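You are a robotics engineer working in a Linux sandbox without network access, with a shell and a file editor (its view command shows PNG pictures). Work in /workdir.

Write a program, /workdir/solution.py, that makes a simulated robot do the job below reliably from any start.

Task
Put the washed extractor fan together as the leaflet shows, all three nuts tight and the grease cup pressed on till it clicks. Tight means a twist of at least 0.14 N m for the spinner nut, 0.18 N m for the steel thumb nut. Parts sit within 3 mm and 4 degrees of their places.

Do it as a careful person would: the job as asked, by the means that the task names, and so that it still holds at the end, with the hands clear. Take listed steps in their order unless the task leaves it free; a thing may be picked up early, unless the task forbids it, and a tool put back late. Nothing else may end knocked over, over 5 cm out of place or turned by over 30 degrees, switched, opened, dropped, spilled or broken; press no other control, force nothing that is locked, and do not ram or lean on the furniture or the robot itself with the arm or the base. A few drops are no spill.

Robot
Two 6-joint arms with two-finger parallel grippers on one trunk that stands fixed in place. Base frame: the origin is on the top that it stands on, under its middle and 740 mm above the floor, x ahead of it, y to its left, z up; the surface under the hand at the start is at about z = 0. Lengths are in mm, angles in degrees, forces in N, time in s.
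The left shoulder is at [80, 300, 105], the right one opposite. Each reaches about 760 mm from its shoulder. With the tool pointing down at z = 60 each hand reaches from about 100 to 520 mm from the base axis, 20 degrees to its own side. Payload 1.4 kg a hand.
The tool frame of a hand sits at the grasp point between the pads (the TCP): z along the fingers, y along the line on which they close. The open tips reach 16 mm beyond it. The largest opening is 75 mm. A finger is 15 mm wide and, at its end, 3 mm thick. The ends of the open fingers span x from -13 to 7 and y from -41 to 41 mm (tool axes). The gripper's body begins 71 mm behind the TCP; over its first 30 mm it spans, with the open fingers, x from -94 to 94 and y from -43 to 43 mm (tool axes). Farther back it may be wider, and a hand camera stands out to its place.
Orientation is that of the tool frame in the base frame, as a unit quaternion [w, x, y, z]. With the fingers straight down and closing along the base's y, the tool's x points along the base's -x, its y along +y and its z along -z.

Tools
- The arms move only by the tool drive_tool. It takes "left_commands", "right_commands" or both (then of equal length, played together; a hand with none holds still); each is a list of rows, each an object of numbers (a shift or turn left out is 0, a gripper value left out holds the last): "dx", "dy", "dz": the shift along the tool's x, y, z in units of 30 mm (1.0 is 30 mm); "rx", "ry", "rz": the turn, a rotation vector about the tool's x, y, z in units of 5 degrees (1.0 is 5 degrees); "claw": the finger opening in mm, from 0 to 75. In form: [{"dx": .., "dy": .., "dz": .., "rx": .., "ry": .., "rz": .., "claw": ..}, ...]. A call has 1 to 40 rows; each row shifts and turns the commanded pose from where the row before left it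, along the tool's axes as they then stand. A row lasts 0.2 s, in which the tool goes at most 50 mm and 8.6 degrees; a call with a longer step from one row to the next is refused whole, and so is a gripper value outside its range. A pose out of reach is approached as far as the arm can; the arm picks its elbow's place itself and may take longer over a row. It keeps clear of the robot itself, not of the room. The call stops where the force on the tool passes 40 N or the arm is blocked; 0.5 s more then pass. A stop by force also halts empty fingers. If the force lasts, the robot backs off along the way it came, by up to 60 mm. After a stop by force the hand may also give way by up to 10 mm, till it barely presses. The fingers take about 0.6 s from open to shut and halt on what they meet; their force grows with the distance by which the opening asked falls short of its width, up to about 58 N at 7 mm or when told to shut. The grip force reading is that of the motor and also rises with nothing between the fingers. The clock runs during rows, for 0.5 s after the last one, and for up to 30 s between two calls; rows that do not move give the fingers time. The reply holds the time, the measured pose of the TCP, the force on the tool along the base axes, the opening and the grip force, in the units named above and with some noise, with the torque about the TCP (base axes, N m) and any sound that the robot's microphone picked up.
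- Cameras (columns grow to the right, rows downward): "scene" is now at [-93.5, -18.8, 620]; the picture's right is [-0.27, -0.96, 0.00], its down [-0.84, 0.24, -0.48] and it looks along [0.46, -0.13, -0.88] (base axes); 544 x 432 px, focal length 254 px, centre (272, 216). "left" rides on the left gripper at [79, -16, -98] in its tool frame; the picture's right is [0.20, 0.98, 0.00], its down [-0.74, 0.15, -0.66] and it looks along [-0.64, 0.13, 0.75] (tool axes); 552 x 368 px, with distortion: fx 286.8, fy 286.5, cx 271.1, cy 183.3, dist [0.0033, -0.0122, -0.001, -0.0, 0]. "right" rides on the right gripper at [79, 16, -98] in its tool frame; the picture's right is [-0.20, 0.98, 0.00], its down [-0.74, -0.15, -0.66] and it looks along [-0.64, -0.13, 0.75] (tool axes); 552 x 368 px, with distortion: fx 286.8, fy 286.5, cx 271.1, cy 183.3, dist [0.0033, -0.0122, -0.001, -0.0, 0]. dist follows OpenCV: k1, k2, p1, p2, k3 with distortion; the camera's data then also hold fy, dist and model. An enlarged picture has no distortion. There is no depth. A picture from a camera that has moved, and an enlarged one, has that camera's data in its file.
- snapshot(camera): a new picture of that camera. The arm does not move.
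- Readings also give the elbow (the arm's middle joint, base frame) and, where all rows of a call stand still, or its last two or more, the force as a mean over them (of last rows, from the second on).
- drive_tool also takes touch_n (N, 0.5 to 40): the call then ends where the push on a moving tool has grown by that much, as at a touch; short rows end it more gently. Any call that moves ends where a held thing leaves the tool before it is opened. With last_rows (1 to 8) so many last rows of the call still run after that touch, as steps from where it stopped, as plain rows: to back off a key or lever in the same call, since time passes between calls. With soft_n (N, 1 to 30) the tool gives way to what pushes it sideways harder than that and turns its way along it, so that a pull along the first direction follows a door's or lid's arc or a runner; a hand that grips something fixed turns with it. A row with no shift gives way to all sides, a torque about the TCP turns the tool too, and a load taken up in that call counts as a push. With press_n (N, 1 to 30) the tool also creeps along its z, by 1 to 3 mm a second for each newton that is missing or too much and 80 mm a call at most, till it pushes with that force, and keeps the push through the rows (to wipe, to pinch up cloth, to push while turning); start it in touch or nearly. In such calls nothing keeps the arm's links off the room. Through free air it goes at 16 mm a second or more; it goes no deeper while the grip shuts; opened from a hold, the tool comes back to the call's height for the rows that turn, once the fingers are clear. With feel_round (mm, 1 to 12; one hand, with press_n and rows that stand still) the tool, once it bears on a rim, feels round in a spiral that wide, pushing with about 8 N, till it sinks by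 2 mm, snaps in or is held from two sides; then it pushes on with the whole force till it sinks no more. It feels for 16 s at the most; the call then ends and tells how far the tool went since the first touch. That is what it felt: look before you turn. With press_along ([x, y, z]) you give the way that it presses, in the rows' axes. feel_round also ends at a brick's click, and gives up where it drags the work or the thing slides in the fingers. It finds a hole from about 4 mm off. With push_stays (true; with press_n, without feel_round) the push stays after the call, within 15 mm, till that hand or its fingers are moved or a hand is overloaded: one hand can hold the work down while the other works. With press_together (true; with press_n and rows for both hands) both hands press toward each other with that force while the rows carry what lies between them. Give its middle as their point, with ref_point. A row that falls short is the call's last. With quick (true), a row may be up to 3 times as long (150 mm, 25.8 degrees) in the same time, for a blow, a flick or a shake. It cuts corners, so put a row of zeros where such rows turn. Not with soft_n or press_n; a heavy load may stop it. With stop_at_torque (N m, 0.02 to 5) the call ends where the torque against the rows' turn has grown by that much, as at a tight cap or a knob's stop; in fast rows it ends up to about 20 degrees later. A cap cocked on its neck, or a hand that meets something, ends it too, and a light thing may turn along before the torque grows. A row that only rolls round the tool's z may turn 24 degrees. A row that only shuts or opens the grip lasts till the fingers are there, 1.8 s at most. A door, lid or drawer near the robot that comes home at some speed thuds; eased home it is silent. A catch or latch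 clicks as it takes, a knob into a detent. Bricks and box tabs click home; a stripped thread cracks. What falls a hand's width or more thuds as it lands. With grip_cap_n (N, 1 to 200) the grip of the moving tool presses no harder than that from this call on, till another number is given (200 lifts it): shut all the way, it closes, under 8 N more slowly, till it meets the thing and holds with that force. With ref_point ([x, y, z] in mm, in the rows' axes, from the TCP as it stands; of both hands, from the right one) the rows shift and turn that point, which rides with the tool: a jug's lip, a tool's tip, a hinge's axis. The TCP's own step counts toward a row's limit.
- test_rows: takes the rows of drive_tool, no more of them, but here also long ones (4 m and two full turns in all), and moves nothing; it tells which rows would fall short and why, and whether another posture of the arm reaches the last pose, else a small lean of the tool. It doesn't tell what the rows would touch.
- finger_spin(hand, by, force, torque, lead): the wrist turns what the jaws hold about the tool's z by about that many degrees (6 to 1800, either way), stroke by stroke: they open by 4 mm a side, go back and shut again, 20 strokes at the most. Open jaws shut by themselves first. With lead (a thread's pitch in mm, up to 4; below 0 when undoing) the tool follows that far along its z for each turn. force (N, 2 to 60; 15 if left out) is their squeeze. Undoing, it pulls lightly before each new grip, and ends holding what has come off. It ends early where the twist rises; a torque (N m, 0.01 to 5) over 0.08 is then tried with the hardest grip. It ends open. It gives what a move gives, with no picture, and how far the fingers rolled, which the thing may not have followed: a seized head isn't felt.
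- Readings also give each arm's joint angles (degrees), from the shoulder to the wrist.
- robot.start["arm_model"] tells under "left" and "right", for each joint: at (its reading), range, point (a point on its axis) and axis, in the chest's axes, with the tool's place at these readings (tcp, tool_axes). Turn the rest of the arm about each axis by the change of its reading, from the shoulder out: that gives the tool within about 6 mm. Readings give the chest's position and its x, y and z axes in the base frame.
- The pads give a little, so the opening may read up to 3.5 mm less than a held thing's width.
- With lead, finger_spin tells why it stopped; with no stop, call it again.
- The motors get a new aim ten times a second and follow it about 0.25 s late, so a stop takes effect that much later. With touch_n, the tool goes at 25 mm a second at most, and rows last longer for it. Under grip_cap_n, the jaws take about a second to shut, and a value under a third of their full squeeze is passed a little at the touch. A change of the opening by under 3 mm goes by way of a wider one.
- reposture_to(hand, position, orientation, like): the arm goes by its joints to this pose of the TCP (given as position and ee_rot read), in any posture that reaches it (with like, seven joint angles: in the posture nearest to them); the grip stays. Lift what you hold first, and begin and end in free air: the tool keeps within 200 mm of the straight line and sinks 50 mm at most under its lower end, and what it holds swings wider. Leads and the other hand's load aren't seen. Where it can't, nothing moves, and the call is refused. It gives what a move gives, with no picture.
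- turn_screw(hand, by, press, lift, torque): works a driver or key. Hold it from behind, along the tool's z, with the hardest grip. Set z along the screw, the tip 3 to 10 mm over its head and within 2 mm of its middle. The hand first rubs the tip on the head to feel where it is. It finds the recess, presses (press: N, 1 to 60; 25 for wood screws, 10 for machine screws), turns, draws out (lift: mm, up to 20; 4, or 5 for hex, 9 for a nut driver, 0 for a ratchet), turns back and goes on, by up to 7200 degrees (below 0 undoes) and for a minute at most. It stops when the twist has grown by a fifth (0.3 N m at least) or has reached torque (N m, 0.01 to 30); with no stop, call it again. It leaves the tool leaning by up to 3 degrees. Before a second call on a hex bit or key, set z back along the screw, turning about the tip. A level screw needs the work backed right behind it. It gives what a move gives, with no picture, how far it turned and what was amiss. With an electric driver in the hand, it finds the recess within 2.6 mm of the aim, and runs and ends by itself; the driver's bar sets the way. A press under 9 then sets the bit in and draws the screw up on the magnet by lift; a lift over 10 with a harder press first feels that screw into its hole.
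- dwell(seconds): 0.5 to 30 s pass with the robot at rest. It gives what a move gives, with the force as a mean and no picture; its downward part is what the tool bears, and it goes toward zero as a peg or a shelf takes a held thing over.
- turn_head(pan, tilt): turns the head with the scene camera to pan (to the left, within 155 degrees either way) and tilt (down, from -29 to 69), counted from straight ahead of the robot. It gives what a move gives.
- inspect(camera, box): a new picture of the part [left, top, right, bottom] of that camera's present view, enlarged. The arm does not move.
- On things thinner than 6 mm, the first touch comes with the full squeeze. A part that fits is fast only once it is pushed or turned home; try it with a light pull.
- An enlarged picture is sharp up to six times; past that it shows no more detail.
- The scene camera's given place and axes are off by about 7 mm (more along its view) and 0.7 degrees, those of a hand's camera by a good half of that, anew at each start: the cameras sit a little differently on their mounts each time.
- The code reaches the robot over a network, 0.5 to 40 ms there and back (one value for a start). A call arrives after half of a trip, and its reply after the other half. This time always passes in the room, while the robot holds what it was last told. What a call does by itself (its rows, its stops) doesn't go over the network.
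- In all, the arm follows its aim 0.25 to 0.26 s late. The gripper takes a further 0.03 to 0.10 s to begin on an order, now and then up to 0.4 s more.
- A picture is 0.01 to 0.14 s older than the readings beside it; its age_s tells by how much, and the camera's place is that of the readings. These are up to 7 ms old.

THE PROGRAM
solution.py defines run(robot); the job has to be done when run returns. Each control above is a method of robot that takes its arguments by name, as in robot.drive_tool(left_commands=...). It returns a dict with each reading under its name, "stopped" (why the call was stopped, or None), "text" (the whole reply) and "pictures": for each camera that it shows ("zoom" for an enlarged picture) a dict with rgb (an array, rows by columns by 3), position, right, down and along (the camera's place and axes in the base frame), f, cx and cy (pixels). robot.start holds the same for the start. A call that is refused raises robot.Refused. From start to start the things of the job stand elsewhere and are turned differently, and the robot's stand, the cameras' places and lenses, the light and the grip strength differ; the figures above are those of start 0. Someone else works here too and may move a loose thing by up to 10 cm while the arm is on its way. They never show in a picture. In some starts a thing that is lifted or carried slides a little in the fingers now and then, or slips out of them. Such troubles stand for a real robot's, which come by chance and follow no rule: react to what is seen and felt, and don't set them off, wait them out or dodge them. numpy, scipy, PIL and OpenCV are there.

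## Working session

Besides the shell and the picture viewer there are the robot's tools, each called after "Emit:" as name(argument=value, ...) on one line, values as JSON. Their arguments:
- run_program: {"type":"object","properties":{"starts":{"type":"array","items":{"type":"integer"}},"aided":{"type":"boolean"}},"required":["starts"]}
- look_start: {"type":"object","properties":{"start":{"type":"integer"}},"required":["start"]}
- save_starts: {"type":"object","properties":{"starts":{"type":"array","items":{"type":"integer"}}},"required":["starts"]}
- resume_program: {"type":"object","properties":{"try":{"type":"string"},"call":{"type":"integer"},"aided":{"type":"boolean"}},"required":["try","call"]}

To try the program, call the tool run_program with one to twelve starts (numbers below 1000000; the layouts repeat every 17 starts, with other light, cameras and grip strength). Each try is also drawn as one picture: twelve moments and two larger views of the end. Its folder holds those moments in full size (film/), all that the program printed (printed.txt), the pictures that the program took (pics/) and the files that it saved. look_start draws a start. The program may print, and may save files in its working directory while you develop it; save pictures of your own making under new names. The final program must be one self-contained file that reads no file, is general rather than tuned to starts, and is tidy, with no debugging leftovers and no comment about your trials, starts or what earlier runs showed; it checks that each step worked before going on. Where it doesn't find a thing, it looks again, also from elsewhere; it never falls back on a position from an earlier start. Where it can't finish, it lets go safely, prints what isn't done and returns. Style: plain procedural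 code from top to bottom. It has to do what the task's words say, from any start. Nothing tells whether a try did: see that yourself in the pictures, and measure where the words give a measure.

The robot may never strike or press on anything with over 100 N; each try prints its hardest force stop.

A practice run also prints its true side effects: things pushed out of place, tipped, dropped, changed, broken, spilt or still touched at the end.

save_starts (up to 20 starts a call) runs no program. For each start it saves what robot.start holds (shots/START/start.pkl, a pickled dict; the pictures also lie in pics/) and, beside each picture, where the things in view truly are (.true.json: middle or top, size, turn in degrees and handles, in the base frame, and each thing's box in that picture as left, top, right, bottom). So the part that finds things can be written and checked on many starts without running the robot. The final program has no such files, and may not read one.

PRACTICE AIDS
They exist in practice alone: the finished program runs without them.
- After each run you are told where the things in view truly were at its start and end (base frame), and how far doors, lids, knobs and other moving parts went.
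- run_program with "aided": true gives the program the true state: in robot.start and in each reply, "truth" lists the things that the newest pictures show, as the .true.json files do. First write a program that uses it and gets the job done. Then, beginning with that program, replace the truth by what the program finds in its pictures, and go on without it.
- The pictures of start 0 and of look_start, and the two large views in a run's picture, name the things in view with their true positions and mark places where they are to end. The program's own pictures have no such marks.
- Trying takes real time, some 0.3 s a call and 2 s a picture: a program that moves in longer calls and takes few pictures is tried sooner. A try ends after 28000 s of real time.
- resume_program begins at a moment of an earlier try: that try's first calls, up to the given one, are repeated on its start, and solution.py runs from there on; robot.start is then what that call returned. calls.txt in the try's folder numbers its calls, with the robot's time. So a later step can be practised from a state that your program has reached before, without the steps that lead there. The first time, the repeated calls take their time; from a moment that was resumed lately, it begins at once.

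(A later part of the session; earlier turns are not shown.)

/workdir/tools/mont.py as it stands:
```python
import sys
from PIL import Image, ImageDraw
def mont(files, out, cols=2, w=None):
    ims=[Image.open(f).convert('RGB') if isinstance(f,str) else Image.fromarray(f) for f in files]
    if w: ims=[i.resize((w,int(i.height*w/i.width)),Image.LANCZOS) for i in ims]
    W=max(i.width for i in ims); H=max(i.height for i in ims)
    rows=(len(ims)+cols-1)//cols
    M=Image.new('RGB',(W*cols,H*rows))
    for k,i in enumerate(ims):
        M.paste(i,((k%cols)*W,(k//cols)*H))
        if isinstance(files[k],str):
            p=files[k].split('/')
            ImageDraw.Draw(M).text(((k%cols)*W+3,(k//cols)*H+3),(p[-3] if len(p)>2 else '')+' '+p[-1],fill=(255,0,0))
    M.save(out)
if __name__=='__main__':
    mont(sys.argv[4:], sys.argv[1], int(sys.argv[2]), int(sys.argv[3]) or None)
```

```bash
cd /workdir; cat src/50_calib.py src/55_rest.py src/60_survey.py src/70_handle.py
```

```text
# ---------------------------------------------------------------- calibration

ERROR_SPREAD = np.array([1, 0.7, 0.7, 3, 2, 2, 12, 4, 6, 0.8, 0.8, 0.01, 0.6, 0.6, 5, 0.25, 0.25, 0.25])


def in_view(hand, T, point):
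    x, y, z = apply(inv(T @ S['mount'][hand]), point)
    return z > 50 and abs(x / z) < 0.45 and -0.45 < y / z < 0.05


def calibration_postures(hand, count):
    """Postures, as unlike each other as may be, from which the hand's camera sees the plate."""
    target = apply(S['at']['plate'], [0, 0, 40])
    chance, points, found = np.random.default_rng(0), carried_points(hand, 75), []
    for _ in range(6000):
        swivel = heading(target - arm_base(hand)) + chance.uniform(-50, 50)
        place = arm_base(hand) + rz(swivel) @ [chance.uniform(170, 430), 0, chance.uniform(150, 240)]
        T = pose(rz(swivel) @ ry(-chance.uniform(0, 28)) @ rx(chance.uniform(-15, 15)) @ rz(chance.uniform(-100, 100)) @ DOWN, place)
        over_board = abs(apply(inv(S['board']), place)[1]) < 450 and place[0] > 130
        if over_board and in_view(hand, T, target) and leeway(inverse(hand, T)) > 3 and gap(apply(T, points)) > 40:
            found.append(inverse(hand, T))
            if len(found) == 80:
                break
    if len(found) < 4:
        raise RuntimeError('the %s hand finds no view of the plate' % hand)
    unlike = lambda a, b: norm((a - b) / [15, 12, 15, 10, 10, 45])
    chosen = [found[0]]
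    while len(chosen) < min(count, len(found)):
        chosen.append(max(found, key=lambda q: min(unlike(q, c) for c in chosen)))
    return sorted(chosen, key=lambda q: q[5])


def fit_mount(hand, pictures):
    """Finds how the camera sits on the hand from the fingers' outline."""
    M = inv(CAMERA_MOUNT[hand])
    guesses = []
    for depth in range(-12, 13, 3):
        score = sum(slide(p, finger_shape(hand, p['opening']), shift(z=depth) @ M, 55) for p in pictures)
        guesses.append((score.max(), [*(best_shift(score) * (118 + depth) / pictures[0]['f']), depth, 0, 0, 0]))
    layers = [(p, finger_shape(hand, p['opening']), lambda x: step(x) @ M) for p in pictures]
    x, marks = align(layers, [5, 5, 5, 0.35, 0.35, 0.35], 1.2, max(guesses)[1], rounds=9)
    dbg('mount', hand, x, marks); dbg_draw('mount', layers, x)  #DBG
    if np.mean([on_edge for on_edge, _ in marks]) < 0.5:
        raise RuntimeError('the %s fingers are not seen' % hand)
    S['mount'][hand] = inv(step(x) @ M)


def fit_arm(hand, sights):
    """Finds the arm's errors from sights: (joints, true pose of the tool, the point that was looked at)."""
    def misses(errors):
        rows = []
        for q, T, point in sights:
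            E = true_tool(hand, q, errors) @ inv(T)
            rows += [(apply(E, point) - point) / 0.6, turn_of(E) / 0.14]
        return np.concatenate(rows + [errors / ERROR_SPREAD])

    errors = S['errors'][hand].copy()
    for turn in range(5):
        miss = misses(errors)
        J = np.stack([(misses(errors + 0.01 * e) - miss) * 100 for e in np.eye(len(errors))], 1)
        off = norm(miss[:-len(errors)].reshape(-1, 6)) / np.sqrt(6)
        weight = np.r_[np.repeat(1 / np.sqrt(1 + (off / 2) ** 2 * (turn > 0)), 6), np.ones(len(errors))]
        errors -= np.linalg.lstsq(J * weight[:, None], miss * weight, rcond=None)[0]
    dbg('arm', hand, errors, off)  #DBG
    S['errors'][hand] = errors
    return off


def calibrate(hand):
    """Looks at the plate from many postures to learn where the hand truly is."""
    if hand in S['calibrated']:
        return
    wake(hand)
    plate, views, finger_views = S['at']['plate'], [], []
    for k, q in enumerate(calibration_postures(hand, 10)):
        travel(hand, q, claw=(75, 24, 75, 48)[k % 4])
        act('dwell', seconds=0.5)
        views.append((joints_now(hand), photo(hand, apply(plate, hull('plate')), 25)))
        if k < 6:
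            picture = photo(hand, apply(tool_now(hand), grid((6,), (-50, 50), (20, -30))), 6)
            finger_views.append(dict(picture, opening=opening(hand), mask=np.zeros_like(picture['mask'])))
    fit_mount(hand, finger_views)
    sights, centre = [], np.array([0, 0, 60.0])
    for q, picture in views:
        M = inv(picture['pose']) @ plate
        M = pose(swing(apply(M, centre), apply(slid(picture, SHAPES['plate'], M, 45), centre))) @ M
        layers = [(picture, SHAPES['plate'], lambda x: M @ step(x))]
        x, marks = align(layers, [20, 20, 20, 5, 5, 5], 5, rounds=10)
        marks[0][0] < 0.7 and dbg('  sight', q, x, marks)  #DBG
        if marks[0][0] > 0.55:
            sights.append((q, plate @ inv(M @ step(x)) @ inv(S['mount'][hand]), apply(plate, [0, 0, 40])))
    if len(sights) < 4 or np.median(fit_arm(hand, sights)) > 2.5:
        S['errors'][hand] = np.zeros(18)
        raise RuntimeError('the %s arm could not be calibrated' % hand)
    S['calibrated'].add(hand)


# ---------------------------------------------------------------- how a loose part may lie

FOOT = {'spacer': 12, 'wheel': 62, 'spinner': 15, 'cowl': 80, 'guard': 85, 'thumb': 7, 'cup': 27}  # radius it stands on
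SMALL = ('spacer', 'spinner', 'thumb', 'cup')
# other ways to lie on flat ground: tilt, height of the middle
TIPPED = {'spacer': [(90, 12)], 'spinner': [(90, 15), (180, 10)], 'thumb': [(46, 10.6), (90, 13), (180, 8)], 'cup': [(90, 27), (180, 16)]}
SPINS = {'wheel': range(0, 72, 4), 'guard': range(0, 180, 2)}


def ground_under(point):
    """The height of the flat ground under a point."""
    x, y, _ = apply(inv(S['at']['plate']), point)
    if 'guard' in S['fitted'] and np.hypot(x, y) < 85:
        return S['at']['guard'][2, 3] + 4.3
    if abs(x) < 115 and abs(y) < 100:
        return S['at']['plate'][2, 3] + 12
    x, y, _ = apply(inv(S['board']), point)
    return BOARD_TOP if abs(x) < 160 and abs(y) < 450 else 0.0


def ways_to_lie(name, point):
    """The axis, and the height of the middle, for each way in which a part can rest about here."""
    half, foot, ground = shape_of(name)['height'] / 2, FOOT[kind(name)], ground_under(point)
    ways = [(UP, ground + half)]
    local = apply(inv(S['board']), point)[:2]
    beyond = abs(local) - [160, 450]
    for axis in (0, 1):
        if beyond[axis] > -4 and beyond.max() < foot + 6 and ground <= BOARD_TOP and kind(name) != 'thumb':
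            drop = BOARD_TOP + 3 * (name == 'wheel')
            for span in {foot + max(beyond[axis] - back, 0) for back in (0, 6)}:
                slope = np.arcsin(drop / span)
                ways.append((UP * np.cos(slope) + S['board'][:3, axis] * np.sign(local[axis]) * np.sin(slope),
                             BOARD_TOP - (span - foot) * np.sin(slope) + half * np.cos(slope)))
    for tilt, height in TIPPED.get(kind(name), ()):
        turns = (0,) if tilt == 180 else range(0, 180 if name == 'spacer' else 360, 20)
        ways += [(rz(turn) @ ry(tilt) @ UP, ground + height) for turn in turns]
    return ways


def match(picture, name, point, reach, known=None):
    """The best fit of a part whose middle is seen within reach mm of a point: (share of its edges found, share in sight, pose)."""
    shape, eye, half = shape_of(name), inv(picture['pose']), shift(z=shape_of(name)['height'] / 2)
    others = scenery(picture, [name])
    covers = [(o[1], o[2](None)) for o in others]
    guesses = [] if known is None else [known @ half @ pose(rz(spin)) for spin in SPINS.get(name, (0,))]
    for axis, height in ways_to_lie(name, point):
        place = at_height(picture, project(picture, point), height)
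        guesses += [pose(swing(UP, axis) @ rz(spin), place) for spin in SPINS.get(name, (0,))]
    ranked = []
    for T in guesses:
        per_mm = picture['f'] / max((eye @ T)[2, 3], 60)
        score = slide(picture, shape, eye @ T @ inv(half), int(min(reach * per_mm, 110)) + 1, covers)
        ranked.append((score.max(), pose(T[:3, :3], at_height(picture, project(picture, T[:3, 3]) + best_shift(score), T[2, 3]))))
    ranked.sort(key=lambda option: -option[0])
    fits = []
    for _, T in ranked[:3] + [option for option in ranked[3:] if tilt_of(option[1]) < 1][:1]:
        layers = [(picture, shape, lambda x: eye @ shift(*x[:3]) @ T @ pose(rot(x[3:])) @ inv(half))] + others
        lean = 2.5 if tilt_of(T) < 12 else 8
        x, marks = align(layers, [4, 4, 3, lean, lean, 3], 2, rounds=8)
        fits.append((marks[0][0] - 0.05 * (tilt_of(T) > 60), marks[0][1], picture['pose'] @ layers[0][2](x)))
    return max(fits, key=lambda fit: fit[0] * min(fit[1] + 0.6, 1))


# ---------------------------------------------------------------- finding things with the scene camera

def panorama():
    """The scene camera's view of the table, pieced together from enlarged pictures."""
    height, width = S['start']['pictures']['scene']['rgb'].shape[:2]
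    tiles = [[act('inspect', camera='scene', box=[i * width // 4, j * height // 4, (i + 1) * width // 4, (j + 1) * height // 4])
              ['pictures']['zoom'] for i in range(4)] for j in range(3)]
    first = tiles[0][0]
    S.setdefault('scene', pose(Rotation.from_matrix(np.stack([first[k] for k in ('right', 'down', 'along')], 1)).as_matrix(),
                               first['position']))
    picture = dict(first, rgb=np.vstack([np.hstack([tile['rgb'] for tile in row]) for row in tiles]), pose=S['scene'], camera='scene')
    picture['mask'] = mask_robot(picture, 'scene')
    dbg_panorama(picture)  #DBG
    return add_gradients(picture)


def level(picture):
    """Corrects the scene camera's pose so that the board lies flat on the table, and places the plate on it."""
    board, plate, eye = S['board'], S['at']['plate'], picture['pose']
    close = photo('scene', apply(plate, hull('plate')), 15)
    layers = [(picture, SHAPES['board'], lambda x: inv(eye @ step(x[:6])) @ board @ step(x[6:12]))]
    layers += [(p, SHAPES['plate'], lambda x: inv(eye @ step(x[:6])) @ plate @ step(x[12:18])) for p in (picture, close)]
    layers += scenery(picture, ['plate'])
    x, marks = align(layers, [6, 6, 10, 0.7, 0.7, 0.7, 15, 15, 0.01, 0.01, 0.01, 2, 15, 15, 0.5, 1, 1, 3], 10, rounds=12)
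    dbg('level', x, marks[:3]); dbg_draw('level', layers[2:3], x)  #DBG
    if min(marks[0][0], marks[2][0]) < 0.45:
        raise RuntimeError('the plate is not found')
    S['scene'] = picture['pose'] = eye @ step(x[:6])
    S['board'], S['at']['plate'] = board @ step(x[6:12]), plate @ step(x[12:18])


# ---------------------------------------------------------------- picking up and putting down

# how high the fingertips are on a part, and how wide it is there
GRASPS = {'spacer': (2.0, 24), 'wheel': (21.0, 40), 'spinner': (3.5, 30), 'cowl': (68.0, 2),
          'guard': (7.0, 41), 'thumb': (4.0, 26), 'cup': (14.0, 54)}
SEATS = {'spacer': shift(z=36), 'wheel': shift(z=46), 'spinner': shift(z=78), 'cowl': shift(z=12), 'guard': shift(z=102),
         'thumb 1': shift(STUD_X, 0, 107), 'thumb 2': shift(-STUD_X, 0, 107), 'cup': shift(z=107)}
# how far over its seat a part first meets what it goes on
ENTRY = {'spacer': 54, 'wheel': 44, 'spinner': 12, 'cowl': 86, 'guard': 18, 'thumb': 13, 'cup': 15}
LEANS = (10, 15, 5, 20, 25, 0, 30)


def grasp_of(name, lean, side=1):
    """The pose of a part in the frame of the tool that holds it, leaning against its axis by so much."""
    if abs(lean) > 45:
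        return shift(z=11) @ inv(pose(ry(-lean) @ DOWN, [0, 0, shape_of(name)['height'] / 2 + 2 * (kind(name) == 'thumb')]))
    height = GRASPS[kind(name)][0] + 6.3 * abs(np.sin(np.radians(lean)))
    return shift(*FINGER_TIP) @ inv(pose(ry(-lean) @ DOWN, [0, side * 80 * (name == 'cowl'), height]))


def sides_of(name):
    return (1, -1) if name == 'cowl' else (1,)


def wide_for(name, spare):
    return min(75.0, GRASPS[kind(name)][1] + 2 * spare)


def ease(hand, T, name, spare, rise):
    """How well the open hand can be at pose T, and so far above it; below zero it cannot."""
    q = joints_for(hand, T)
    reach = leeway(q) if leeway(q) < 2.5 else min(leeway(q), leeway(joints_for(hand, shift(z=rise) @ T)))
    if reach < 2.5:
        return reach - 100
    fingers = apply(T, finger_points(wide_for(name, spare)))
    room = min(gap(fingers + 8 * UP, skip=[name], ground=False) - 2, gap(apply(T, HAND_BODY), skip=[name]) - 6)
    if room < 0 or gap(fingers, skip=[name]) < -0.5:
        return min(room, 0) - 1
    return 1 + min(reach, 10) / 10 + min(room, 8) / 6 - abs(q[5]) / 300 - abs(q[4]) / 200


def best_turn(hand, name, place, grip, turns, spare, rise, shown=0.0):
    """Of the tool poses that hold a part at place, turned about its axis, the easiest, and how easy it is.

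    shown is the worth of a view between the fingers for the scene camera."""
    def worth(T):
        easy = ease(hand, T, name, spare, rise)
        across = abs(unit((S['scene'] - T)[:2, 3]) @ T[:2, 1])
        return easy * (1 - shown * np.clip(across / 0.4 - 1, 0, 1))

    tools = [place @ pose(rz(turn)) @ inv(grip) for turn in turns]
    return max(((worth(T), T) for T in tools), key=lambda option: option[0])


def best_offer(hand, name, grip):
    turns = (0, 180) if name == 'guard' else range(0, 360, 10)
    return best_turn(hand, name, S['at']['plate'] @ SEATS[name], grip, turns, 5, ENTRY[kind(name)] + 10, 0.15 * (kind(name) in SMALL))


def plan_grasp(hand, name, place):
    """How easy it is to take a part at this place so that the hand can also fit it, and the tool pose for that."""
    best = (0, None)
    for rank, lean in enumerate(LEANS):
        for side, spin in itertools.product(sides_of(name), range(0, 180, 10) if name == 'guard' else (0,)):
            grip = grasp_of(name, lean, side) @ pose(rz(spin))
            putting = best_offer(hand, name, grip)[0] * 0.96 ** rank
            if putting > best[0]:
                taking, T = best_turn(hand, name, place, grip, (0, 180) if name == 'guard' else range(0, 360, 10), 9, 12)
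                best = max(best, (min(taking * 1.2 * 0.96 ** rank, putting), T), key=lambda option: option[0])
    return best


def sight(hand, name, reach):
    """Finds a resting part anew with the hand's camera."""
    T = S['at'][name]
    picture = photo(hand, apply(T, hull(name)), reach + 6)
    found, share, seen = match(picture, name, middle(name, T), reach, T)
    dbg('sight', name, seen, found, share, dbg_truth(name)); dbg_show('sight' + name, picture, name, seen)  #DBG
    if found < 0.6 or share < 0.3:
        raise RuntimeError('the %s is not where it was' % name)
    S['at'][name] = seen
    return seen


def holding(hand):
    name = S['held'][hand]
    return bool(name) and abs(opening(hand) + 1.5 - GRASPS[kind(name)][1]) < 4


def check_hold(hand):
    """Measures how the part sits in the fingers; an error if it is not there."""
    name, grip, pad = S['held'][hand], S['grip'][hand], shift(z=10)
    picture = photo(hand, apply(tool_now(hand) @ grip, hull(name)), 12)
    layers = [(picture, shape_of(name), lambda x: inv(S['mount'][hand]) @ pad @ step(x) @ inv(pad) @ grip)]
    x, marks = align(layers, [1.5, 0.5, 1.5, 4 if name == 'cowl' else 1.5, 3, 2], 3, rounds=9)
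    dbg('hold', name, x, marks, opening(hand), dbg_truth(name)); dbg_draw('hold' + name, layers, x)  #DBG
    if not holding(hand) or marks[0][0] < 0.5:
        raise RuntimeError('the %s is not held as it should be' % name)
    S['grip'][hand] = pad @ step(x) @ inv(pad) @ grip


def pick(hand, name, tool):
    """Takes hold of a part with the tool at about this pose, and lifts it."""
    planned = S['at'][name]
    depth = apply(planned, hull(name))[:, 2].max() - apply(tool, FINGER_TIP)[2]
    travel(hand, joints_for(hand, raised(hand, tool, depth + 35)), claw=75)
    for rise, reach in ((depth + 6, 18), (3, 5)):
        seen = sight(hand, name, reach)
        if tilt_of(seen, planned[:3, 2]) > 14:
            raise RuntimeError('the %s lies otherwise than it seemed' % name)
        spin = wrap(heading((inv(planned) @ seen)[:3, 0]), 180) if name == 'guard' else 0
        upright = np.eye(3) if kind(name) in SMALL and tilt_of(seen) < 8 else swing(planned[:3, 2], seen[:3, 2])
        goal = pose(upright @ rz(spin), middle(name, seen)) @ shift(*-middle(name, planned)) @ tool
        glide(hand, raised(hand, goal, rise), 10 if reach > 5 else 6, claw=wide_for(name, 9))
    settle(hand, goal, within=0.8)
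    dbg('grasp', name, apply(inv(goal) @ tool_now(hand), FINGER_TIP) - FINGER_TIP, S['read'][hand + '_wrist_force'], S['q'][hand])  #DBG
    set_claw(hand, 0)
    grip = inv(tool_now(hand)) @ S['at'].pop(name)
    between = middle(name, inv(tool) @ planned)[1] - middle(name, grip)[1]
    S['held'][hand], S['grip'][hand] = name, shift(y=between) @ grip
    if not holding(hand):
        raise RuntimeError('the fingers missed the %s' % name)
    glide(hand, raised(hand, tool_now(hand), 22), 6)
    check_hold(hand)


def let_go(hand, place):
    """Opens the fingers, leaves the part at place and draws the hand up clear of it."""
    name, T = S['held'][hand], tool_now(hand)
    S['held'][hand], S['at'][name] = None, place
    drive(hand, [S['q'][hand]])
    set_claw(hand, wide_for(name, 6))
    depth = apply(place, hull(name))[:, 2].max() - apply(T, FINGER_TIP)[2]
    follow(hand, [joints_for(hand, raised(hand, T, rise)) for rise in np.linspace(2, depth + 16, 8)], 6)


def lower_till_it_rests(hand, T, spare=6.0):
    """Lowers the tool to pose T and on till the part is borne; gives how far over T it has ended."""
    glide(hand, shift(z=2) @ T, 5)
    for depth in np.arange(1.5, spare + 1, 2.5):
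        glide(hand, shift(z=-depth) @ T, 2)
        over = (apply(tool_now(hand), FINGER_TIP) - apply(T, FINGER_TIP))[2]
        if over + depth > 1.8:
            break
    return over


def free_spots(name):
    """Places on flat ground where a part would stand clear of everything else."""
    radius, spots = shape_of(name)['radius'], []
    for point in grid(np.arange(60, 500, 20), np.arange(-560, 561, 20), (0,)):
        beyond = (abs(apply(inv(S['board']), point)[:2]) - [160, 450]).max()
        point[2] = BOARD_TOP * (beyond < 0)
        if (beyond < -25 or radius + 12 < beyond < 110) and abs(apply(inv(S['board']), point)[1]) < 450:
            rim = np.vstack([ring(r, 6, 20) for r in np.linspace(0, radius, 2 + int(radius / 25))])
            room = gap(rim + point, skip=[name], ground=False)
            room = min(room, box_gap(apply(inv(S['at']['plate']), rim + point), (-115, -100, -20), (115, 100, 20)).min())
            if room > 10:
                spots.append((min(room, 45), point))
    return spots


def move_nearer(name):
    """Sets a part that the working hand cannot take as it lies on a better spot, as upright as may be."""
    place, worker = S['at'][name], S['worker']
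    tilt = tilt_of(place)
    leans = range(-10, 36, 5) if tilt < 15 else range(-180, 180, 6)
    grasps = []
    for hand, lean, side in itertools.product(SIDE, leans, sides_of(name)):
        if abs(abs(lean) - tilt) < 45:
            easy, T = best_turn(hand, name, place, grasp_of(name, lean, side), range(0, 360, 10), 9, 12)
            if easy > 0:
                grasps.append((easy + 1.0 * (hand == worker) - max(abs(lean - 5) - 20, 0) / 6, hand, lean, side, T))
    spots = free_spots(name)
    spots.sort(key=lambda spot: abs(norm(spot[1] - arm_base(worker)) - 300) + 0.3 * norm(spot[1] - place[:3, 3]) - 3 * spot[0])
    for _, hand, lean, side, T in sorted(grasps, key=lambda option: -option[0])[:12]:
        rest = pose(ry(lean - np.clip(lean, -36, 34)))
        for _, spot in [s for s in spots if 150 < norm(s[1] - arm_base(hand)) < 540 + 60 * (name == 'cowl')][:25]:
            grip = grasp_of(name, lean, side) @ inv(shift(z=-apply(rest, hull(name))[:, 2].min()) @ rest)
            easy, goal = best_turn(hand, name, shift(*spot), grip, range(0, 360, 10), 6, 25)
            if easy > 0 and plan_grasp(worker, name, goal @ grip)[0] > 0:
                dbg('move', name, hand, lean, spot)  #DBG
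                calibrate(hand)
                pick(hand, name, T)
                return put_down(hand, goal @ grasp_of(name, lean, side), goal)
    raise RuntimeError('no hand can take the %s' % name)


def put_down(hand, place, tool):
    """Puts the held part down at place, with the tool at about this pose."""
    name = S['held'][hand]
    part = tool @ S['grip'][hand]
    tool = pose(swing(part[:3, 2], place[:3, 2]) if tilt_of(place) < 1 else np.eye(3), middle(name, place)) @ shift(*-middle(name, part)) @ tool
    travel(hand, joints_for(hand, raised(hand, tool, 22)))
    check_hold(hand)
    over = lower_till_it_rests(hand, tool, 9)
    dbg('put down', name, over)  #DBG
    let_go(hand, tool @ S['grip'][hand])
```

```bash
cd /workdir; cat src/80_fit.py src/dbg.py src/x_common.py src/x_t1.py src/x_survey.py src/build.sh dev/devtools.py; ls dev runs
```

```text
# ---------------------------------------------------------------- fitting the parts

PITCH = 1.0
TIGHT = 0.4  # N m, well over what the nuts must have, since the reading is rough


def move_plate(T):
    change = T @ inv(S['at']['plate'])
    for name in ['plate'] + S['fitted']:
        S['at'][name] = change @ S['at'][name]


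def on_seat(hand, name):
    """The pose of a part, held or not, in the frame of its seat."""
    part = tool_now(hand) @ S['grip'][hand] if S['held'][hand] == name else S['at'][name]
    return inv(S['at']['plate'] @ SEATS[name]) @ part


def measure(hand, name, reach=3.0):
    """Fits the tool, the plate and a part that is held over it or sits on it to the views of both cameras."""
    held, plate, tool, pad = S['held'][hand] == name, S['at']['plate'], tool_now(hand), shift(z=10)
    part = plate @ SEATS[name] @ on_seat(hand, name)
    near = np.vstack([apply(part, hull(name)), apply(plate @ SEATS[name] @ shift(z=max(0, ENTRY[kind(name)] - 20)), hull(name))])
    pictures = [photo(hand, near, 12), photo(hand, apply(plate, hull('plate')), 10), photo('scene', near, 30)]
    tool_at, plate_at = lambda x: tool @ step(x[:6]), lambda x: plate @ step(x[12:])
    if held:
        part_at = lambda x: tool_at(x) @ pad @ step(x[6:12]) @ inv(tool @ pad) @ part
    else:
        part_at = lambda x: plate_at(x) @ inv(plate) @ part @ step(x[6:12])
    layers, covers = [], []
    for p in pictures:
        eye = (lambda x: inv(S['scene'])) if p['camera'] == 'scene' else (lambda x: inv(tool_at(x) @ S['mount'][hand]))
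        layers += [(p, shape_of(name), lambda x, eye=eye: eye(x) @ part_at(x)), (p, SHAPES['plate'], lambda x, eye=eye: eye(x) @ plate_at(x))]
        covers += scenery(p, ['plate', name])
    spread = [1.5, 0.5, 1.5, 2, 3, 2] if held else [1.5, 1.5, 3, 2, 2, 2]
    x, marks = align(layers + covers, [1, 1, 1, 0.25, 0.25, 0.25, *spread, 2, 2, 0.2, 0.1, 0.1, 1], reach, rounds=9)
    dbg('measure', name, x, marks[:6]); dbg_draw('measure' + name, layers + covers, x)  #DBG
    found = [sum(a * b for a, b in marks[k:6:2]) / (sum(b for _, b in marks[k:6:2]) + 0.01) for k in (0, 1)]
    if min(found) < 0.5:
        raise RuntimeError('the %s is not where it should be' % (name if found[0] < found[1] else 'plate'))
    S['errors'][hand][6:9] += apply(tool_at(x), FINGER_TIP) - apply(tool, FINGER_TIP)
    move_plate(plate_at(x))
    if held:
        S['grip'][hand] = inv(tool_now(hand)) @ part_at(x)
    else:
        S['at'][name] = part_at(x)
    dbg_state(hand, name)  #DBG


def put_on(hand, name):
    """Lines the held part up over its seat and lowers it as far as it goes by itself."""
    entry = ENTRY[kind(name)]
    easy, tool = best_offer(hand, name, S['grip'][hand])
    if easy < 0:
        raise RuntimeError('the %s cannot be fitted as it is held' % name)
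    seat = inv(S['at']['plate']) @ tool @ S['grip'][hand]
    over = lambda rise: S['at']['plate'] @ shift(z=rise) @ seat @ inv(S['grip'][hand])
    holes = [(x, 0, 0) for x in POSTS] if name == 'guard' else [(0, 0, 0)]
    travel(hand, joints_for(hand, raised(hand, over(0), entry + 22)))
    glide(hand, over(entry + 10), 6)
    measure(hand, name, 5)
    if name == 'cowl':
        settle(hand, over(entry + 8), apply(S['grip'][hand], holes), 2)
        glide(hand, over(16), 5)
        entry = 5
    for attempt in range(4):
        glide(hand, over(entry + 5), 4)
        settle(hand, over(entry + 4), apply(S['grip'][hand], holes), 1.2)
        measure(hand, name)
        settle(hand, over(entry + 1.5), apply(S['grip'][hand], holes), 0.45)
        dbg_state(hand, name)  #DBG
        stop = {'spinner': 6.5, 'thumb': 7.5, 'cup': 6.0}.get(kind(name), 0.0)
        glide(hand, over(max(entry - 7, stop)), 2)
        dbg_state(hand, name)  #DBG
        if on_seat(hand, name)[2, 3] < max(entry - 7, stop) + 3:
            lower_till_it_rests(hand, over(stop), 4)
            dbg_state(hand, name)  #DBG
            if on_seat(hand, name)[2, 3] < stop + 2:
                return
    raise RuntimeError('the %s does not go on' % name)


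def widest_stroke(hand, name, grips, rise):
    """Of these holds on a nut the one that can turn it farthest, and the turns at which that stroke begins and ends."""
    best = (0, None, 0, 0)
    for grip in grips:
        seat = S['at']['plate'] @ SEATS[name]
        good = [ease(hand, seat @ pose(rz(turn)) @ inv(grip), name, 6, rise) > 0 for turn in range(0, 360, 5)]
        for first in range(72):
            count = next((k for k in range(43) if not good[(first + k) % 72]), 43)
            if count > best[0] + 2 * (best[1] is not grip):
                best = (count, grip, 5 * (first + count - 1), 5 * first)
    if best[0] < 7:
        raise RuntimeError('there is no room to turn the %s' % name)
    return best[1:]


def arc(hand, name, grip, start, end):
    """The joints that take a hold on a nut from one (turn, rise) to another."""
    seat = S['at']['plate'] @ SEATS[name]
    return [joints_for(hand, seat @ pose(rz(turn), (0, 0, rise)) @ inv(grip))
            for turn, rise in np.linspace(start, end, int(abs(end[0] - start[0]) / 5) + 2)[1:]]


def twist_of(hand):
    return S['read'][hand + '_wrist_torque'][2]


def tighten(hand):
    """Leans on the gripped nut with a set twist; True once it bears that and turns no more."""
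    for _ in range(16):
        before = tool_now(hand)
        drive(hand, [S['q'][hand] + strain(hand, S['q'][hand], FINGER_TIP, 0, -1.5 * TIGHT)], rest=2)
        turned = -turn_of(tool_now(hand) @ inv(before))[2]
        dbg('tighten', turned, twist_of(hand), S['read'][hand + '_wrist_force'])  #DBG
        if twist_of(hand) > TIGHT and turned < 0.6:
            return True
        if leeway(S['q'][hand]) < 3:
            break
    return False


def screw_down(hand, name):
    """Turns a nut that sits on its thread down, stroke by stroke, and tightens it."""
    rise = on_seat(hand, name)[2, 3]
    if S['held'][hand]:
        grip, turn = S['grip'][hand], heading(on_seat(hand, name)[:3, 0])
        _, start, end = widest_stroke(hand, name, [grip], rise)
        turn = (start + end) / 2 + wrap(turn - (start + end) / 2)
        follow(hand, arc(hand, name, grip, (turn, rise), (min(end, turn), rise - 0.3)), push=2.0, stop_at_torque=0.25)
        dbg_state(hand, name)  #DBG
        let_go(hand, S['at']['plate'] @ SEATS[name] @ shift(z=rise))
        S['fitted'].append(name)
    grip, start, end = widest_stroke(hand, name, [grasp_of(name, lean) for lean in range(0, 31, 5)], rise + 1)
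    over = lambda turn, rise: S['at']['plate'] @ SEATS[name] @ pose(rz(turn), (0, 0, rise)) @ inv(grip)
    turn, seated = (start + end) / 2, False
    dbg('strokes', start, end, tilt_of(grip, -UP))  #DBG
    travel(hand, joints_for(hand, raised(hand, over(turn, rise), 28)), claw=wide_for(name, 9))
    measure(hand, name)
    rise = on_seat(hand, name)[2, 3]
    glide(hand, over(turn, rise), 5)
    for stroke in range(int(14 * 360 / (start - end)) + 4):
        first = min(start, (start + end) / 2 + 20) if seated else start
        follow(hand, arc(hand, name, grip, (turn, rise), (first, rise)), spin=16)
        settle(hand, over(first, rise), within=1.5, tries=3)
        set_claw(hand, 0, 200 if seated else 12)
        if abs(opening(hand) + 1 - GRASPS[kind(name)][1]) > 3:
            raise RuntimeError('the fingers missed the %s' % name)
        if seated:
            tight, seated = tighten(hand), twist_of(hand) > 0.12
        else:
            lower = max(rise - PITCH * (start - end) / 360, 0)
            way = arc(hand, name, grip, (start, rise), (end, lower))
            ran = follow(hand, way, stop_at_torque=0.1) if lower < 0.6 else follow(hand, way, spin=13, push=0.5)
            tight, seated, rise = False, not ran or twist_of(hand) > 0.12, lower
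        turn = (start + end) / 2 + wrap(heading((inv(S['at']['plate']) @ tool_now(hand) @ grip)[:3, 0]) - (start + end) / 2)
        dbg('stroke', stroke, rise, turn, seated, apply(inv(over(turn, rise) @ grip) @ tool_now(hand) @ grip, [0, 0, 8]), S['read'][hand + '_wrist_force'], twist_of(hand), opening(hand))  #DBG
        drive(hand, [S['q'][hand]])
        set_claw(hand, wide_for(name, 7))
        if tight:
            S['at'][name] = S['at']['plate'] @ SEATS[name]
            glide(hand, raised(hand, tool_now(hand), 28), 6)
            return
    raise RuntimeError('the %s does not get tight' % name)


def press_home(hand):
    """Presses the held cup down, harder and harder, till it clicks."""
    for force in (6, 10, 14, 18, 22, 26, 30, 34):
        drive(hand, [S['q'][hand] + strain(hand, S['q'][hand], middle('cup', S['grip'][hand]), -force)], 4, rest=2)
        dbg('press', force); dbg_state(hand, 'cup')  #DBG
        if 'click' in S['read']['text']:
            return
    raise RuntimeError('the cup does not click')


def check_seat(hand, name):
    measure(hand, name)
    T = on_seat(hand, name)
    if norm(T[:3, 3]) > 2.5 or tilt_of(T) > 3.5:
        raise RuntimeError('the %s does not sit right' % name)


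def fetch(hand, name):
    for _ in range(5):
        survey(name)
        easy, tool = plan_grasp(hand, name, S['at'][name]) if tilt_of(S['at'][name]) < 15 else (0, None)
        dbg('plan', name, easy, tool)  #DBG
        if easy > 0:
            return pick(hand, name, tool)
        move_nearer(name)
    raise RuntimeError('the %s cannot be brought within reach' % name)


def fit(name):
    hand = S['worker']
    if name not in S['fitted']:
        if S['held'][hand] != name:
            fetch(hand, name)
        dbg_save('fetched ' + name)  #DBG
        put_on(hand, name)
        dbg_save('on ' + name)  #DBG
    if kind(name) in ('spinner', 'thumb'):
        screw_down(hand, name)
    else:
        if name == 'cup':
            press_home(hand)
        let_go(hand, tool_now(hand) @ S['grip'][hand])
        S['fitted'].append(name)
    check_seat(hand, name)
    dbg_save('done ' + name)  #DBG


import pickle, time, os
np.set_printoptions(precision=2, suppress=True, linewidth=220)
_D = dict(n=0, k=0, truth={}, t0=time.time(), log=None, quiet=False)
def _fmt(a):
    if isinstance(a, (float, np.floating)): return '%.2f' % a
    if isinstance(a, (list, tuple)): return '(' + ' '.join(_fmt(b) for b in a) + ')'
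    if isinstance(a, np.ndarray) and a.shape == (4, 4): return 'P%s z%s h%.1f' % (a[:3, 3], a[:3, 2].round(3).tolist(), heading(a[:3, 0]))
    return str(a)
def dbg(*a):
    if _D['quiet']: return
    if _D['log'] is None: _D['log'] = open('log.txt', 'w')
    print('[%d %.0fs]' % (_D['n'], S.get('read', {}).get('time_s', 0)), *[_fmt(x) for x in a], file=_D['log'], flush=True)
def dbg_call(name, arguments, reply):
    _D['n'] += 1
    if reply.get('truth'): _D['last_truth'] = reply['truth']
    known = ('time_s', 'left_', 'right_', 'chest', 'head pan', 'left joints', 'right joints')
    extra = [l for l in reply['text'].split('\n') if not l.startswith(known)]
    if name not in ('inspect', 'snapshot') and (extra or reply['stopped']) and not (name == 'test_rows' and 'short' not in reply['text']):
        dbg('   !', name, reply['stopped'], extra)
def dbg_truth(word):
    return [(t['centre'], t['yaw'], t['tilt']) for t in _D.get('last_truth', []) if {'thumb': 'steel'}.get(kind(word), word) in t['name']]
def dbg_image(layers, x):
    ims = []
    poses = [l[2](x) for l in layers]
    for p in {id(l[0]): l[0] for l in layers}.values():
        im = p['rgb'].copy(); im[p['mask']] = im[p['mask']] * 0.7 + np.array([60, 0, 0])
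        for i, (pic, shape, place) in enumerate(layers):
            if pic is not p or ('circles' not in shape and 'lines' not in shape): continue
            others = [(o[1], N) for j, (o, N) in enumerate(zip(layers, poses)) if j != i and o[0] is p]
            for u, v in np.rint(visible(p, shape, poses[i], others)[1]).astype(int):
                im[v, u] = (0, 255, 0) if shape is not SHAPES['plate'] else (255, 0, 255)
        ims.append(im)
    H = max(i.shape[0] for i in ims)
    return np.hstack([np.pad(i, ((0, H - i.shape[0]), (0, 0), (0, 0))) for i in ims[:3]])
def dbg_draw(tag, layers, x):
    if _D['quiet']: return
    os.makedirs('dbg', exist_ok=True); _D['k'] += 1
    cv2.imwrite('dbg/%04d_%d_%s.jpg' % (_D['n'], _D['k'], tag.replace(' ', '')), dbg_image(layers, x)[..., ::-1], [cv2.IMWRITE_JPEG_QUALITY, 93, cv2.IMWRITE_JPEG_SAMPLING_FACTOR, cv2.IMWRITE_JPEG_SAMPLING_FACTOR_444])
def dbg_save(tag):
    os.makedirs('state', exist_ok=True)
    dbg('SAVE', tag, 'real %.0f' % (time.time() - _D['t0']))
    pickle.dump(({k: v for k, v in S.items() if k not in ('robot',)}, _D['n']), open('state/%d.pkl' % _D['n'], 'wb'))
def dbg_load(robot, path):
    s, n = pickle.load(open(path, 'rb')); S.update(s); S['robot'] = robot; _D['n'] = n
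    take_readings(robot.start)


def dbg_panorama(picture):
    if _D.get('pano'): return
    _D['pano'] = 1
    p = dict(picture); p['rgb'] = cv2.imencode('.png', p['rgb'])[1]; p['mask'] = cv2.imencode('.png', p['mask'].astype(np.uint8))[1]
    pickle.dump((p, S['start'].get('truth'), _D.get('last_truth')), open('pano.pkl', 'wb'))
def dbg_show(tag, picture, name, T):
    dbg_draw(tag, [(picture, shape_of(name), seen_at(picture, T))] + scenery(picture, [name]), None)
def dbg_state(hand, name):
    r = S['read']
    dbg('   at', on_seat(hand, name), 'F', np.array(r[hand + '_wrist_force']), 'M', np.array(r[hand + '_wrist_torque']), 'w', opening(hand), 'T', dbg_truth(name), dbg_truth('plate'))


def begin(robot):
    S.update(robot=robot, start=robot.start, q={}, play={}, aim={h: None for h in SIDE},
             errors={h: np.zeros(18) for h in SIDE}, mount=dict(CAMERA_MOUNT), parked={h: False for h in SIDE}, at={}, held={h: None for h in SIDE}, grip={}, calibrated=set(), fitted=[])
    take_readings(robot.start)
    for h in SIDE:
        follow(h, [joints_for(h, raised(h, tool_now(h), r)) for r in (20, 50, 90, 130)] + [READY, PARKED[h]], 40)
        S['parked'][h] = True
    act('turn_head', pan=0, tilt=60)
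def cheat(first=True):
    truth = list(act('snapshot', camera='scene')['truth'])
    if first: truth += [t for t in S['start']['truth'] if all(norm(np.subtract(t['centre'], u['centre'])) > 5 for u in truth)]
    n = sum(kind(f) == 'thumb' for f in S['fitted'])
    for t in truth:
        for key, word in dict(plate='plate', spacer='spacer', wheel='wheel', cowl='cowl', guard='guard', spinner='spinner', thumb='steel', cup='cup', board='board', leaflet='leaflet').items():
            if word in t['name']:
                c = np.array(t['centre'])
                if not first and (key in ('plate', 'board', 'leaflet', *S['fitted']) or c[2] > 100): continue
                if key == 'leaflet':
                    S['at'][key] = pose(rz(t['yaw']), [c[0], c[1], 0]) @ shift(y=-96) @ pose(rx(62)); continue
                T = pose(rz(t['yaw'] + 90 * (key == 'board')), c - [0, 0, SHAPES[key]['height'] / 2])
                if key == 'thumb': n += 1; key += ' %d' % n
                if key == 'board': S['board'] = T
                else: S['at'][key] = T
def survey(name):
    for h in SIDE: park(h)
    cheat(False)
    T = S['at'][name]
    picture = photo('scene', apply(T, hull(name)), 20)
    found, share, S['at'][name] = match(picture, name, middle(name, T), 10)
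    dbg('survey', name, found, share, S['at'][name], dbg_truth(name)); dbg_show('survey' + name, picture, name, S['at'][name])
def prepare(robot):
    begin(robot); cheat()
    level(panorama())
    S['worker'] = min(SIDE, key=lambda h: norm(S['at']['plate'][:3, 3] - arm_base(h)))
    calibrate(S['worker'])
    dbg_save('calibrated')
def run(robot):
    prepare(robot)
    for name in ('cowl', 'guard', 'thumb 1', 'cup'):
        fit(name)


def begin(robot):
    S.update(robot=robot, start=robot.start, q={}, play={}, aim={h: None for h in SIDE}, sag={h: np.zeros(6) for h in SIDE},
             errors={h: np.zeros(18) for h in SIDE}, mount=dict(CAMERA_MOUNT), parked={h: False for h in SIDE}, at={}, held={}, grip={}, calibrated=set())
    take_readings(robot.start)
    for h in SIDE:
        follow(h, [joints_for(h, raised(h, tool_now(h), r)) for r in (20, 50, 90, 130)] + [READY, PARKED], 40)
        S['parked'][h] = True
        dbg(h, S['q'][h])
def run(robot):
    begin(robot)
    act('turn_head', pan=0, tilt=60)
    out = dict(truth=robot.start['truth'], read=S['read'], q=S['q'])
    r = act('snapshot', camera='scene'); out['full'] = r['pictures']['scene']; out['truth2'] = r['truth']
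    out['tiles'] = [act('inspect', camera='scene', box=[l, t, l + 144, t + 114])['pictures']['zoom'] for t in (50, 155, 260) for l in (0, 133, 267, 400)]
    pickle.dump(out, open('survey.pkl', 'wb'))
#!/bin/bash
# build.sh [final | extra files...]
cd /workdir/src
if [ "$1" = final ]; then cat [0-9]*.py | grep -v '#DBG' > ../solution.py
else cat [0-9]*.py dbg.py > ../dev/lib.py; cat [0-9]*.py dbg.py "$@" > ../solution.py; fi
python3 -m py_compile ../solution.py && wc -l ../solution.py; date
import sys, glob, json, re; sys.path.insert(0,'../tools')
from lib import *
import lib
from mont import mont
lib._D['quiet']=True
def state(run,n):
    s,_=pickle.load(open('../runs/%s/state/%d.pkl'%(run,n),'rb')); S.clear(); S.update(s)
def zoom_of(run,call,camera):
    calls=[int(l.split()[0]) for l in open('../runs/%s/calls.txt'%run) if 'inspect' in l]
    files=sorted(glob.glob('../runs/%s/pics/*_zoom.png'%run),key=lambda f:int(re.findall(r'(\d+)_zoom',f)[0]))
    f=files[calls.index(call)-len(calls)]; j=json.load(open(f[:-3]+'json'))
    p=dict(rgb=cv2.imread(f)[...,::-1].copy(),f=j['f'],cx=j['cx'],cy=j['cy'],pose=camera_now(camera),camera=camera)
    p['mask']=mask_robot(p,camera); return add_gradients(p)
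def profile(views,rs,zs):
    H=np.zeros((len(zs),len(rs)))
    for p,T in views:
        A,B=edge_field(p,0.6)
        for i,z in enumerate(zs):
            c=ring(1,0,240); P=c[None]*np.array(rs)[:,None,None]+[0,0,z]
            uv=project(p,apply(T,P)); t=unit(project(p,apply(T,P+0.1*c[:,[1,0,2]]*[-1,1,0]))-uv); a,b=t[...,1],-t[...,0]
            H[i]+=(sample(A,uv)*(a*a-b*b)+sample(B,uv)*2*a*b).mean(1)
    return H/len(views)
def heat(H,rs,zs,k=4):
    im=cv2.applyColorMap(np.clip(H/H.max()*255,0,255).astype(np.uint8)[::-1],cv2.COLORMAP_INFERNO)[...,::-1]
    im=cv2.resize(im,None,fx=k,fy=k,interpolation=cv2.INTER_NEAREST).copy()
    for i,r in enumerate(rs):
        if abs(r/2-round(r/2))<1e-3: cv2.putText(im,'|%d'%round(r),(i*k,im.shape[0]-4),0,0.35,(0,255,0))
    for i,z in enumerate(zs[::-1]):
        if abs(z/2-round(z/2))<1e-3: cv2.putText(im,'_%d'%round(z),(0,i*k+2),0,0.35,(0,255,0))
    return im
dev:
ba.py
cal2.pkl
devtools.py
devutil.py
e1.py
e2.py
kin.py
lib.py
models0.py
poses1.pkl
poses2.pkl
t1.py
t10.py
t11.py
t12.py
t13.py
t14.py
t15.py
t16.py
t17.py
t2.py
t3.py
t4.py
t5.py
t6.py
t7.py
t8.py
t9.py
vis0.py

runs:
002_start1
003_start0
003_start1
004_start1
005_start4
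006_start21
006_start4
007_start0
007_start11
007_start15
007_start8
008_start14
008_start9
009_start14
009_start9
010_start0
011_start0
012_start0
013_start0
014_start0
015_start1
015_start4
015_start7
015_start8
016_start13
016_start2
016_start3
016_start4
016_start5
016_start6
```

```bash
cd /workdir/dev; cat > p1.py <<'E'
from devtools import *
for run in ('015_start7','016_start13'):
    p,t0,t1=pickle.load(open('../runs/%s/pano.pkl'%run,'rb'))
    rgb=cv2.imdecode(p['rgb'],1); m=cv2.imdecode(p['mask'],0)>0
    print(rgb.shape,p['f'],p['cx'],p['cy'])
    im=rgb.copy(); e=cv2.morphologyEx(m.astype(np.uint8),cv2.MORPH_GRADIENT,np.ones((3,3)))>0; im[e]=(255,0,0)
    cv2.imwrite('/tmp/p_%s.png'%run,im[...,::-1])
    if run=='015_start7':
        for t in t1: print(t)
E
python3 p1.py
```

```text
(1296, 2176, 3) 1015.5 1088.0 864.0
{'name': 'fan motor plate', 'centre': [369.0, 79.0, 68.0], 'size': [230.0, 200.0, 120.0], 'yaw': -5.0, 'tilt': 0, 'foot_top_z': [8.0, 128.0]}
{'name': 'shaft spacer', 'centre': [172.0, -20.0, 13.0], 'size': [24.0, 23.0, 10.0], 'yaw': 112.0, 'tilt': 0, 'foot_top_z': [8.0, 18.0]}
{'name': 'fan wheel', 'centre': [217.0, 318.0, 24.0], 'size': [133.0, 136.0, 32.0], 'yaw': -35.0, 'tilt': 0, 'foot_top_z': [8.0, 40.0]}
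{'name': 'fan cowl', 'centre': [440.0, 505.0, 52.0], 'size': [165.0, 165.0, 90.0], 'yaw': -91.0, 'tilt': 5, 'foot_top_z': [-3.0, 107.0]}
{'name': 'wire guard', 'centre': [433.0, -267.0, 18.0], 'size': [220.0, 170.0, 20.0], 'yaw': -80.0, 'tilt': 0, 'foot_top_z': [8.0, 28.0]}
{'name': 'spinner nut', 'centre': [420.0, -102.0, 18.0], 'size': [30.0, 29.0, 20.0], 'yaw': -75.0, 'tilt': 0, 'foot_top_z': [8.0, 28.0]}
{'name': 'steel thumb nut', 'centre': [163.0, 83.0, 16.0], 'size': [26.0, 25.0, 16.0], 'yaw': 19.0, 'tilt': 0, 'foot_top_z': [8.0, 24.0]}
{'name': 'steel thumb nut', 'centre': [279.0, -241.0, 16.0], 'size': [26.0, 25.0, 16.0], 'yaw': -38.0, 'tilt': 0, 'foot_top_z': [8.0, 24.0]}
{'name': 'grease cup', 'centre': [442.0, 344.0, 24.0], 'size': [54.0, 54.0, 32.0], 'yaw': -157.0, 'tilt': 0, 'foot_top_z': [8.0, 40.0]}
(1296, 2176, 3) 934.9 1088.0 864.0
```

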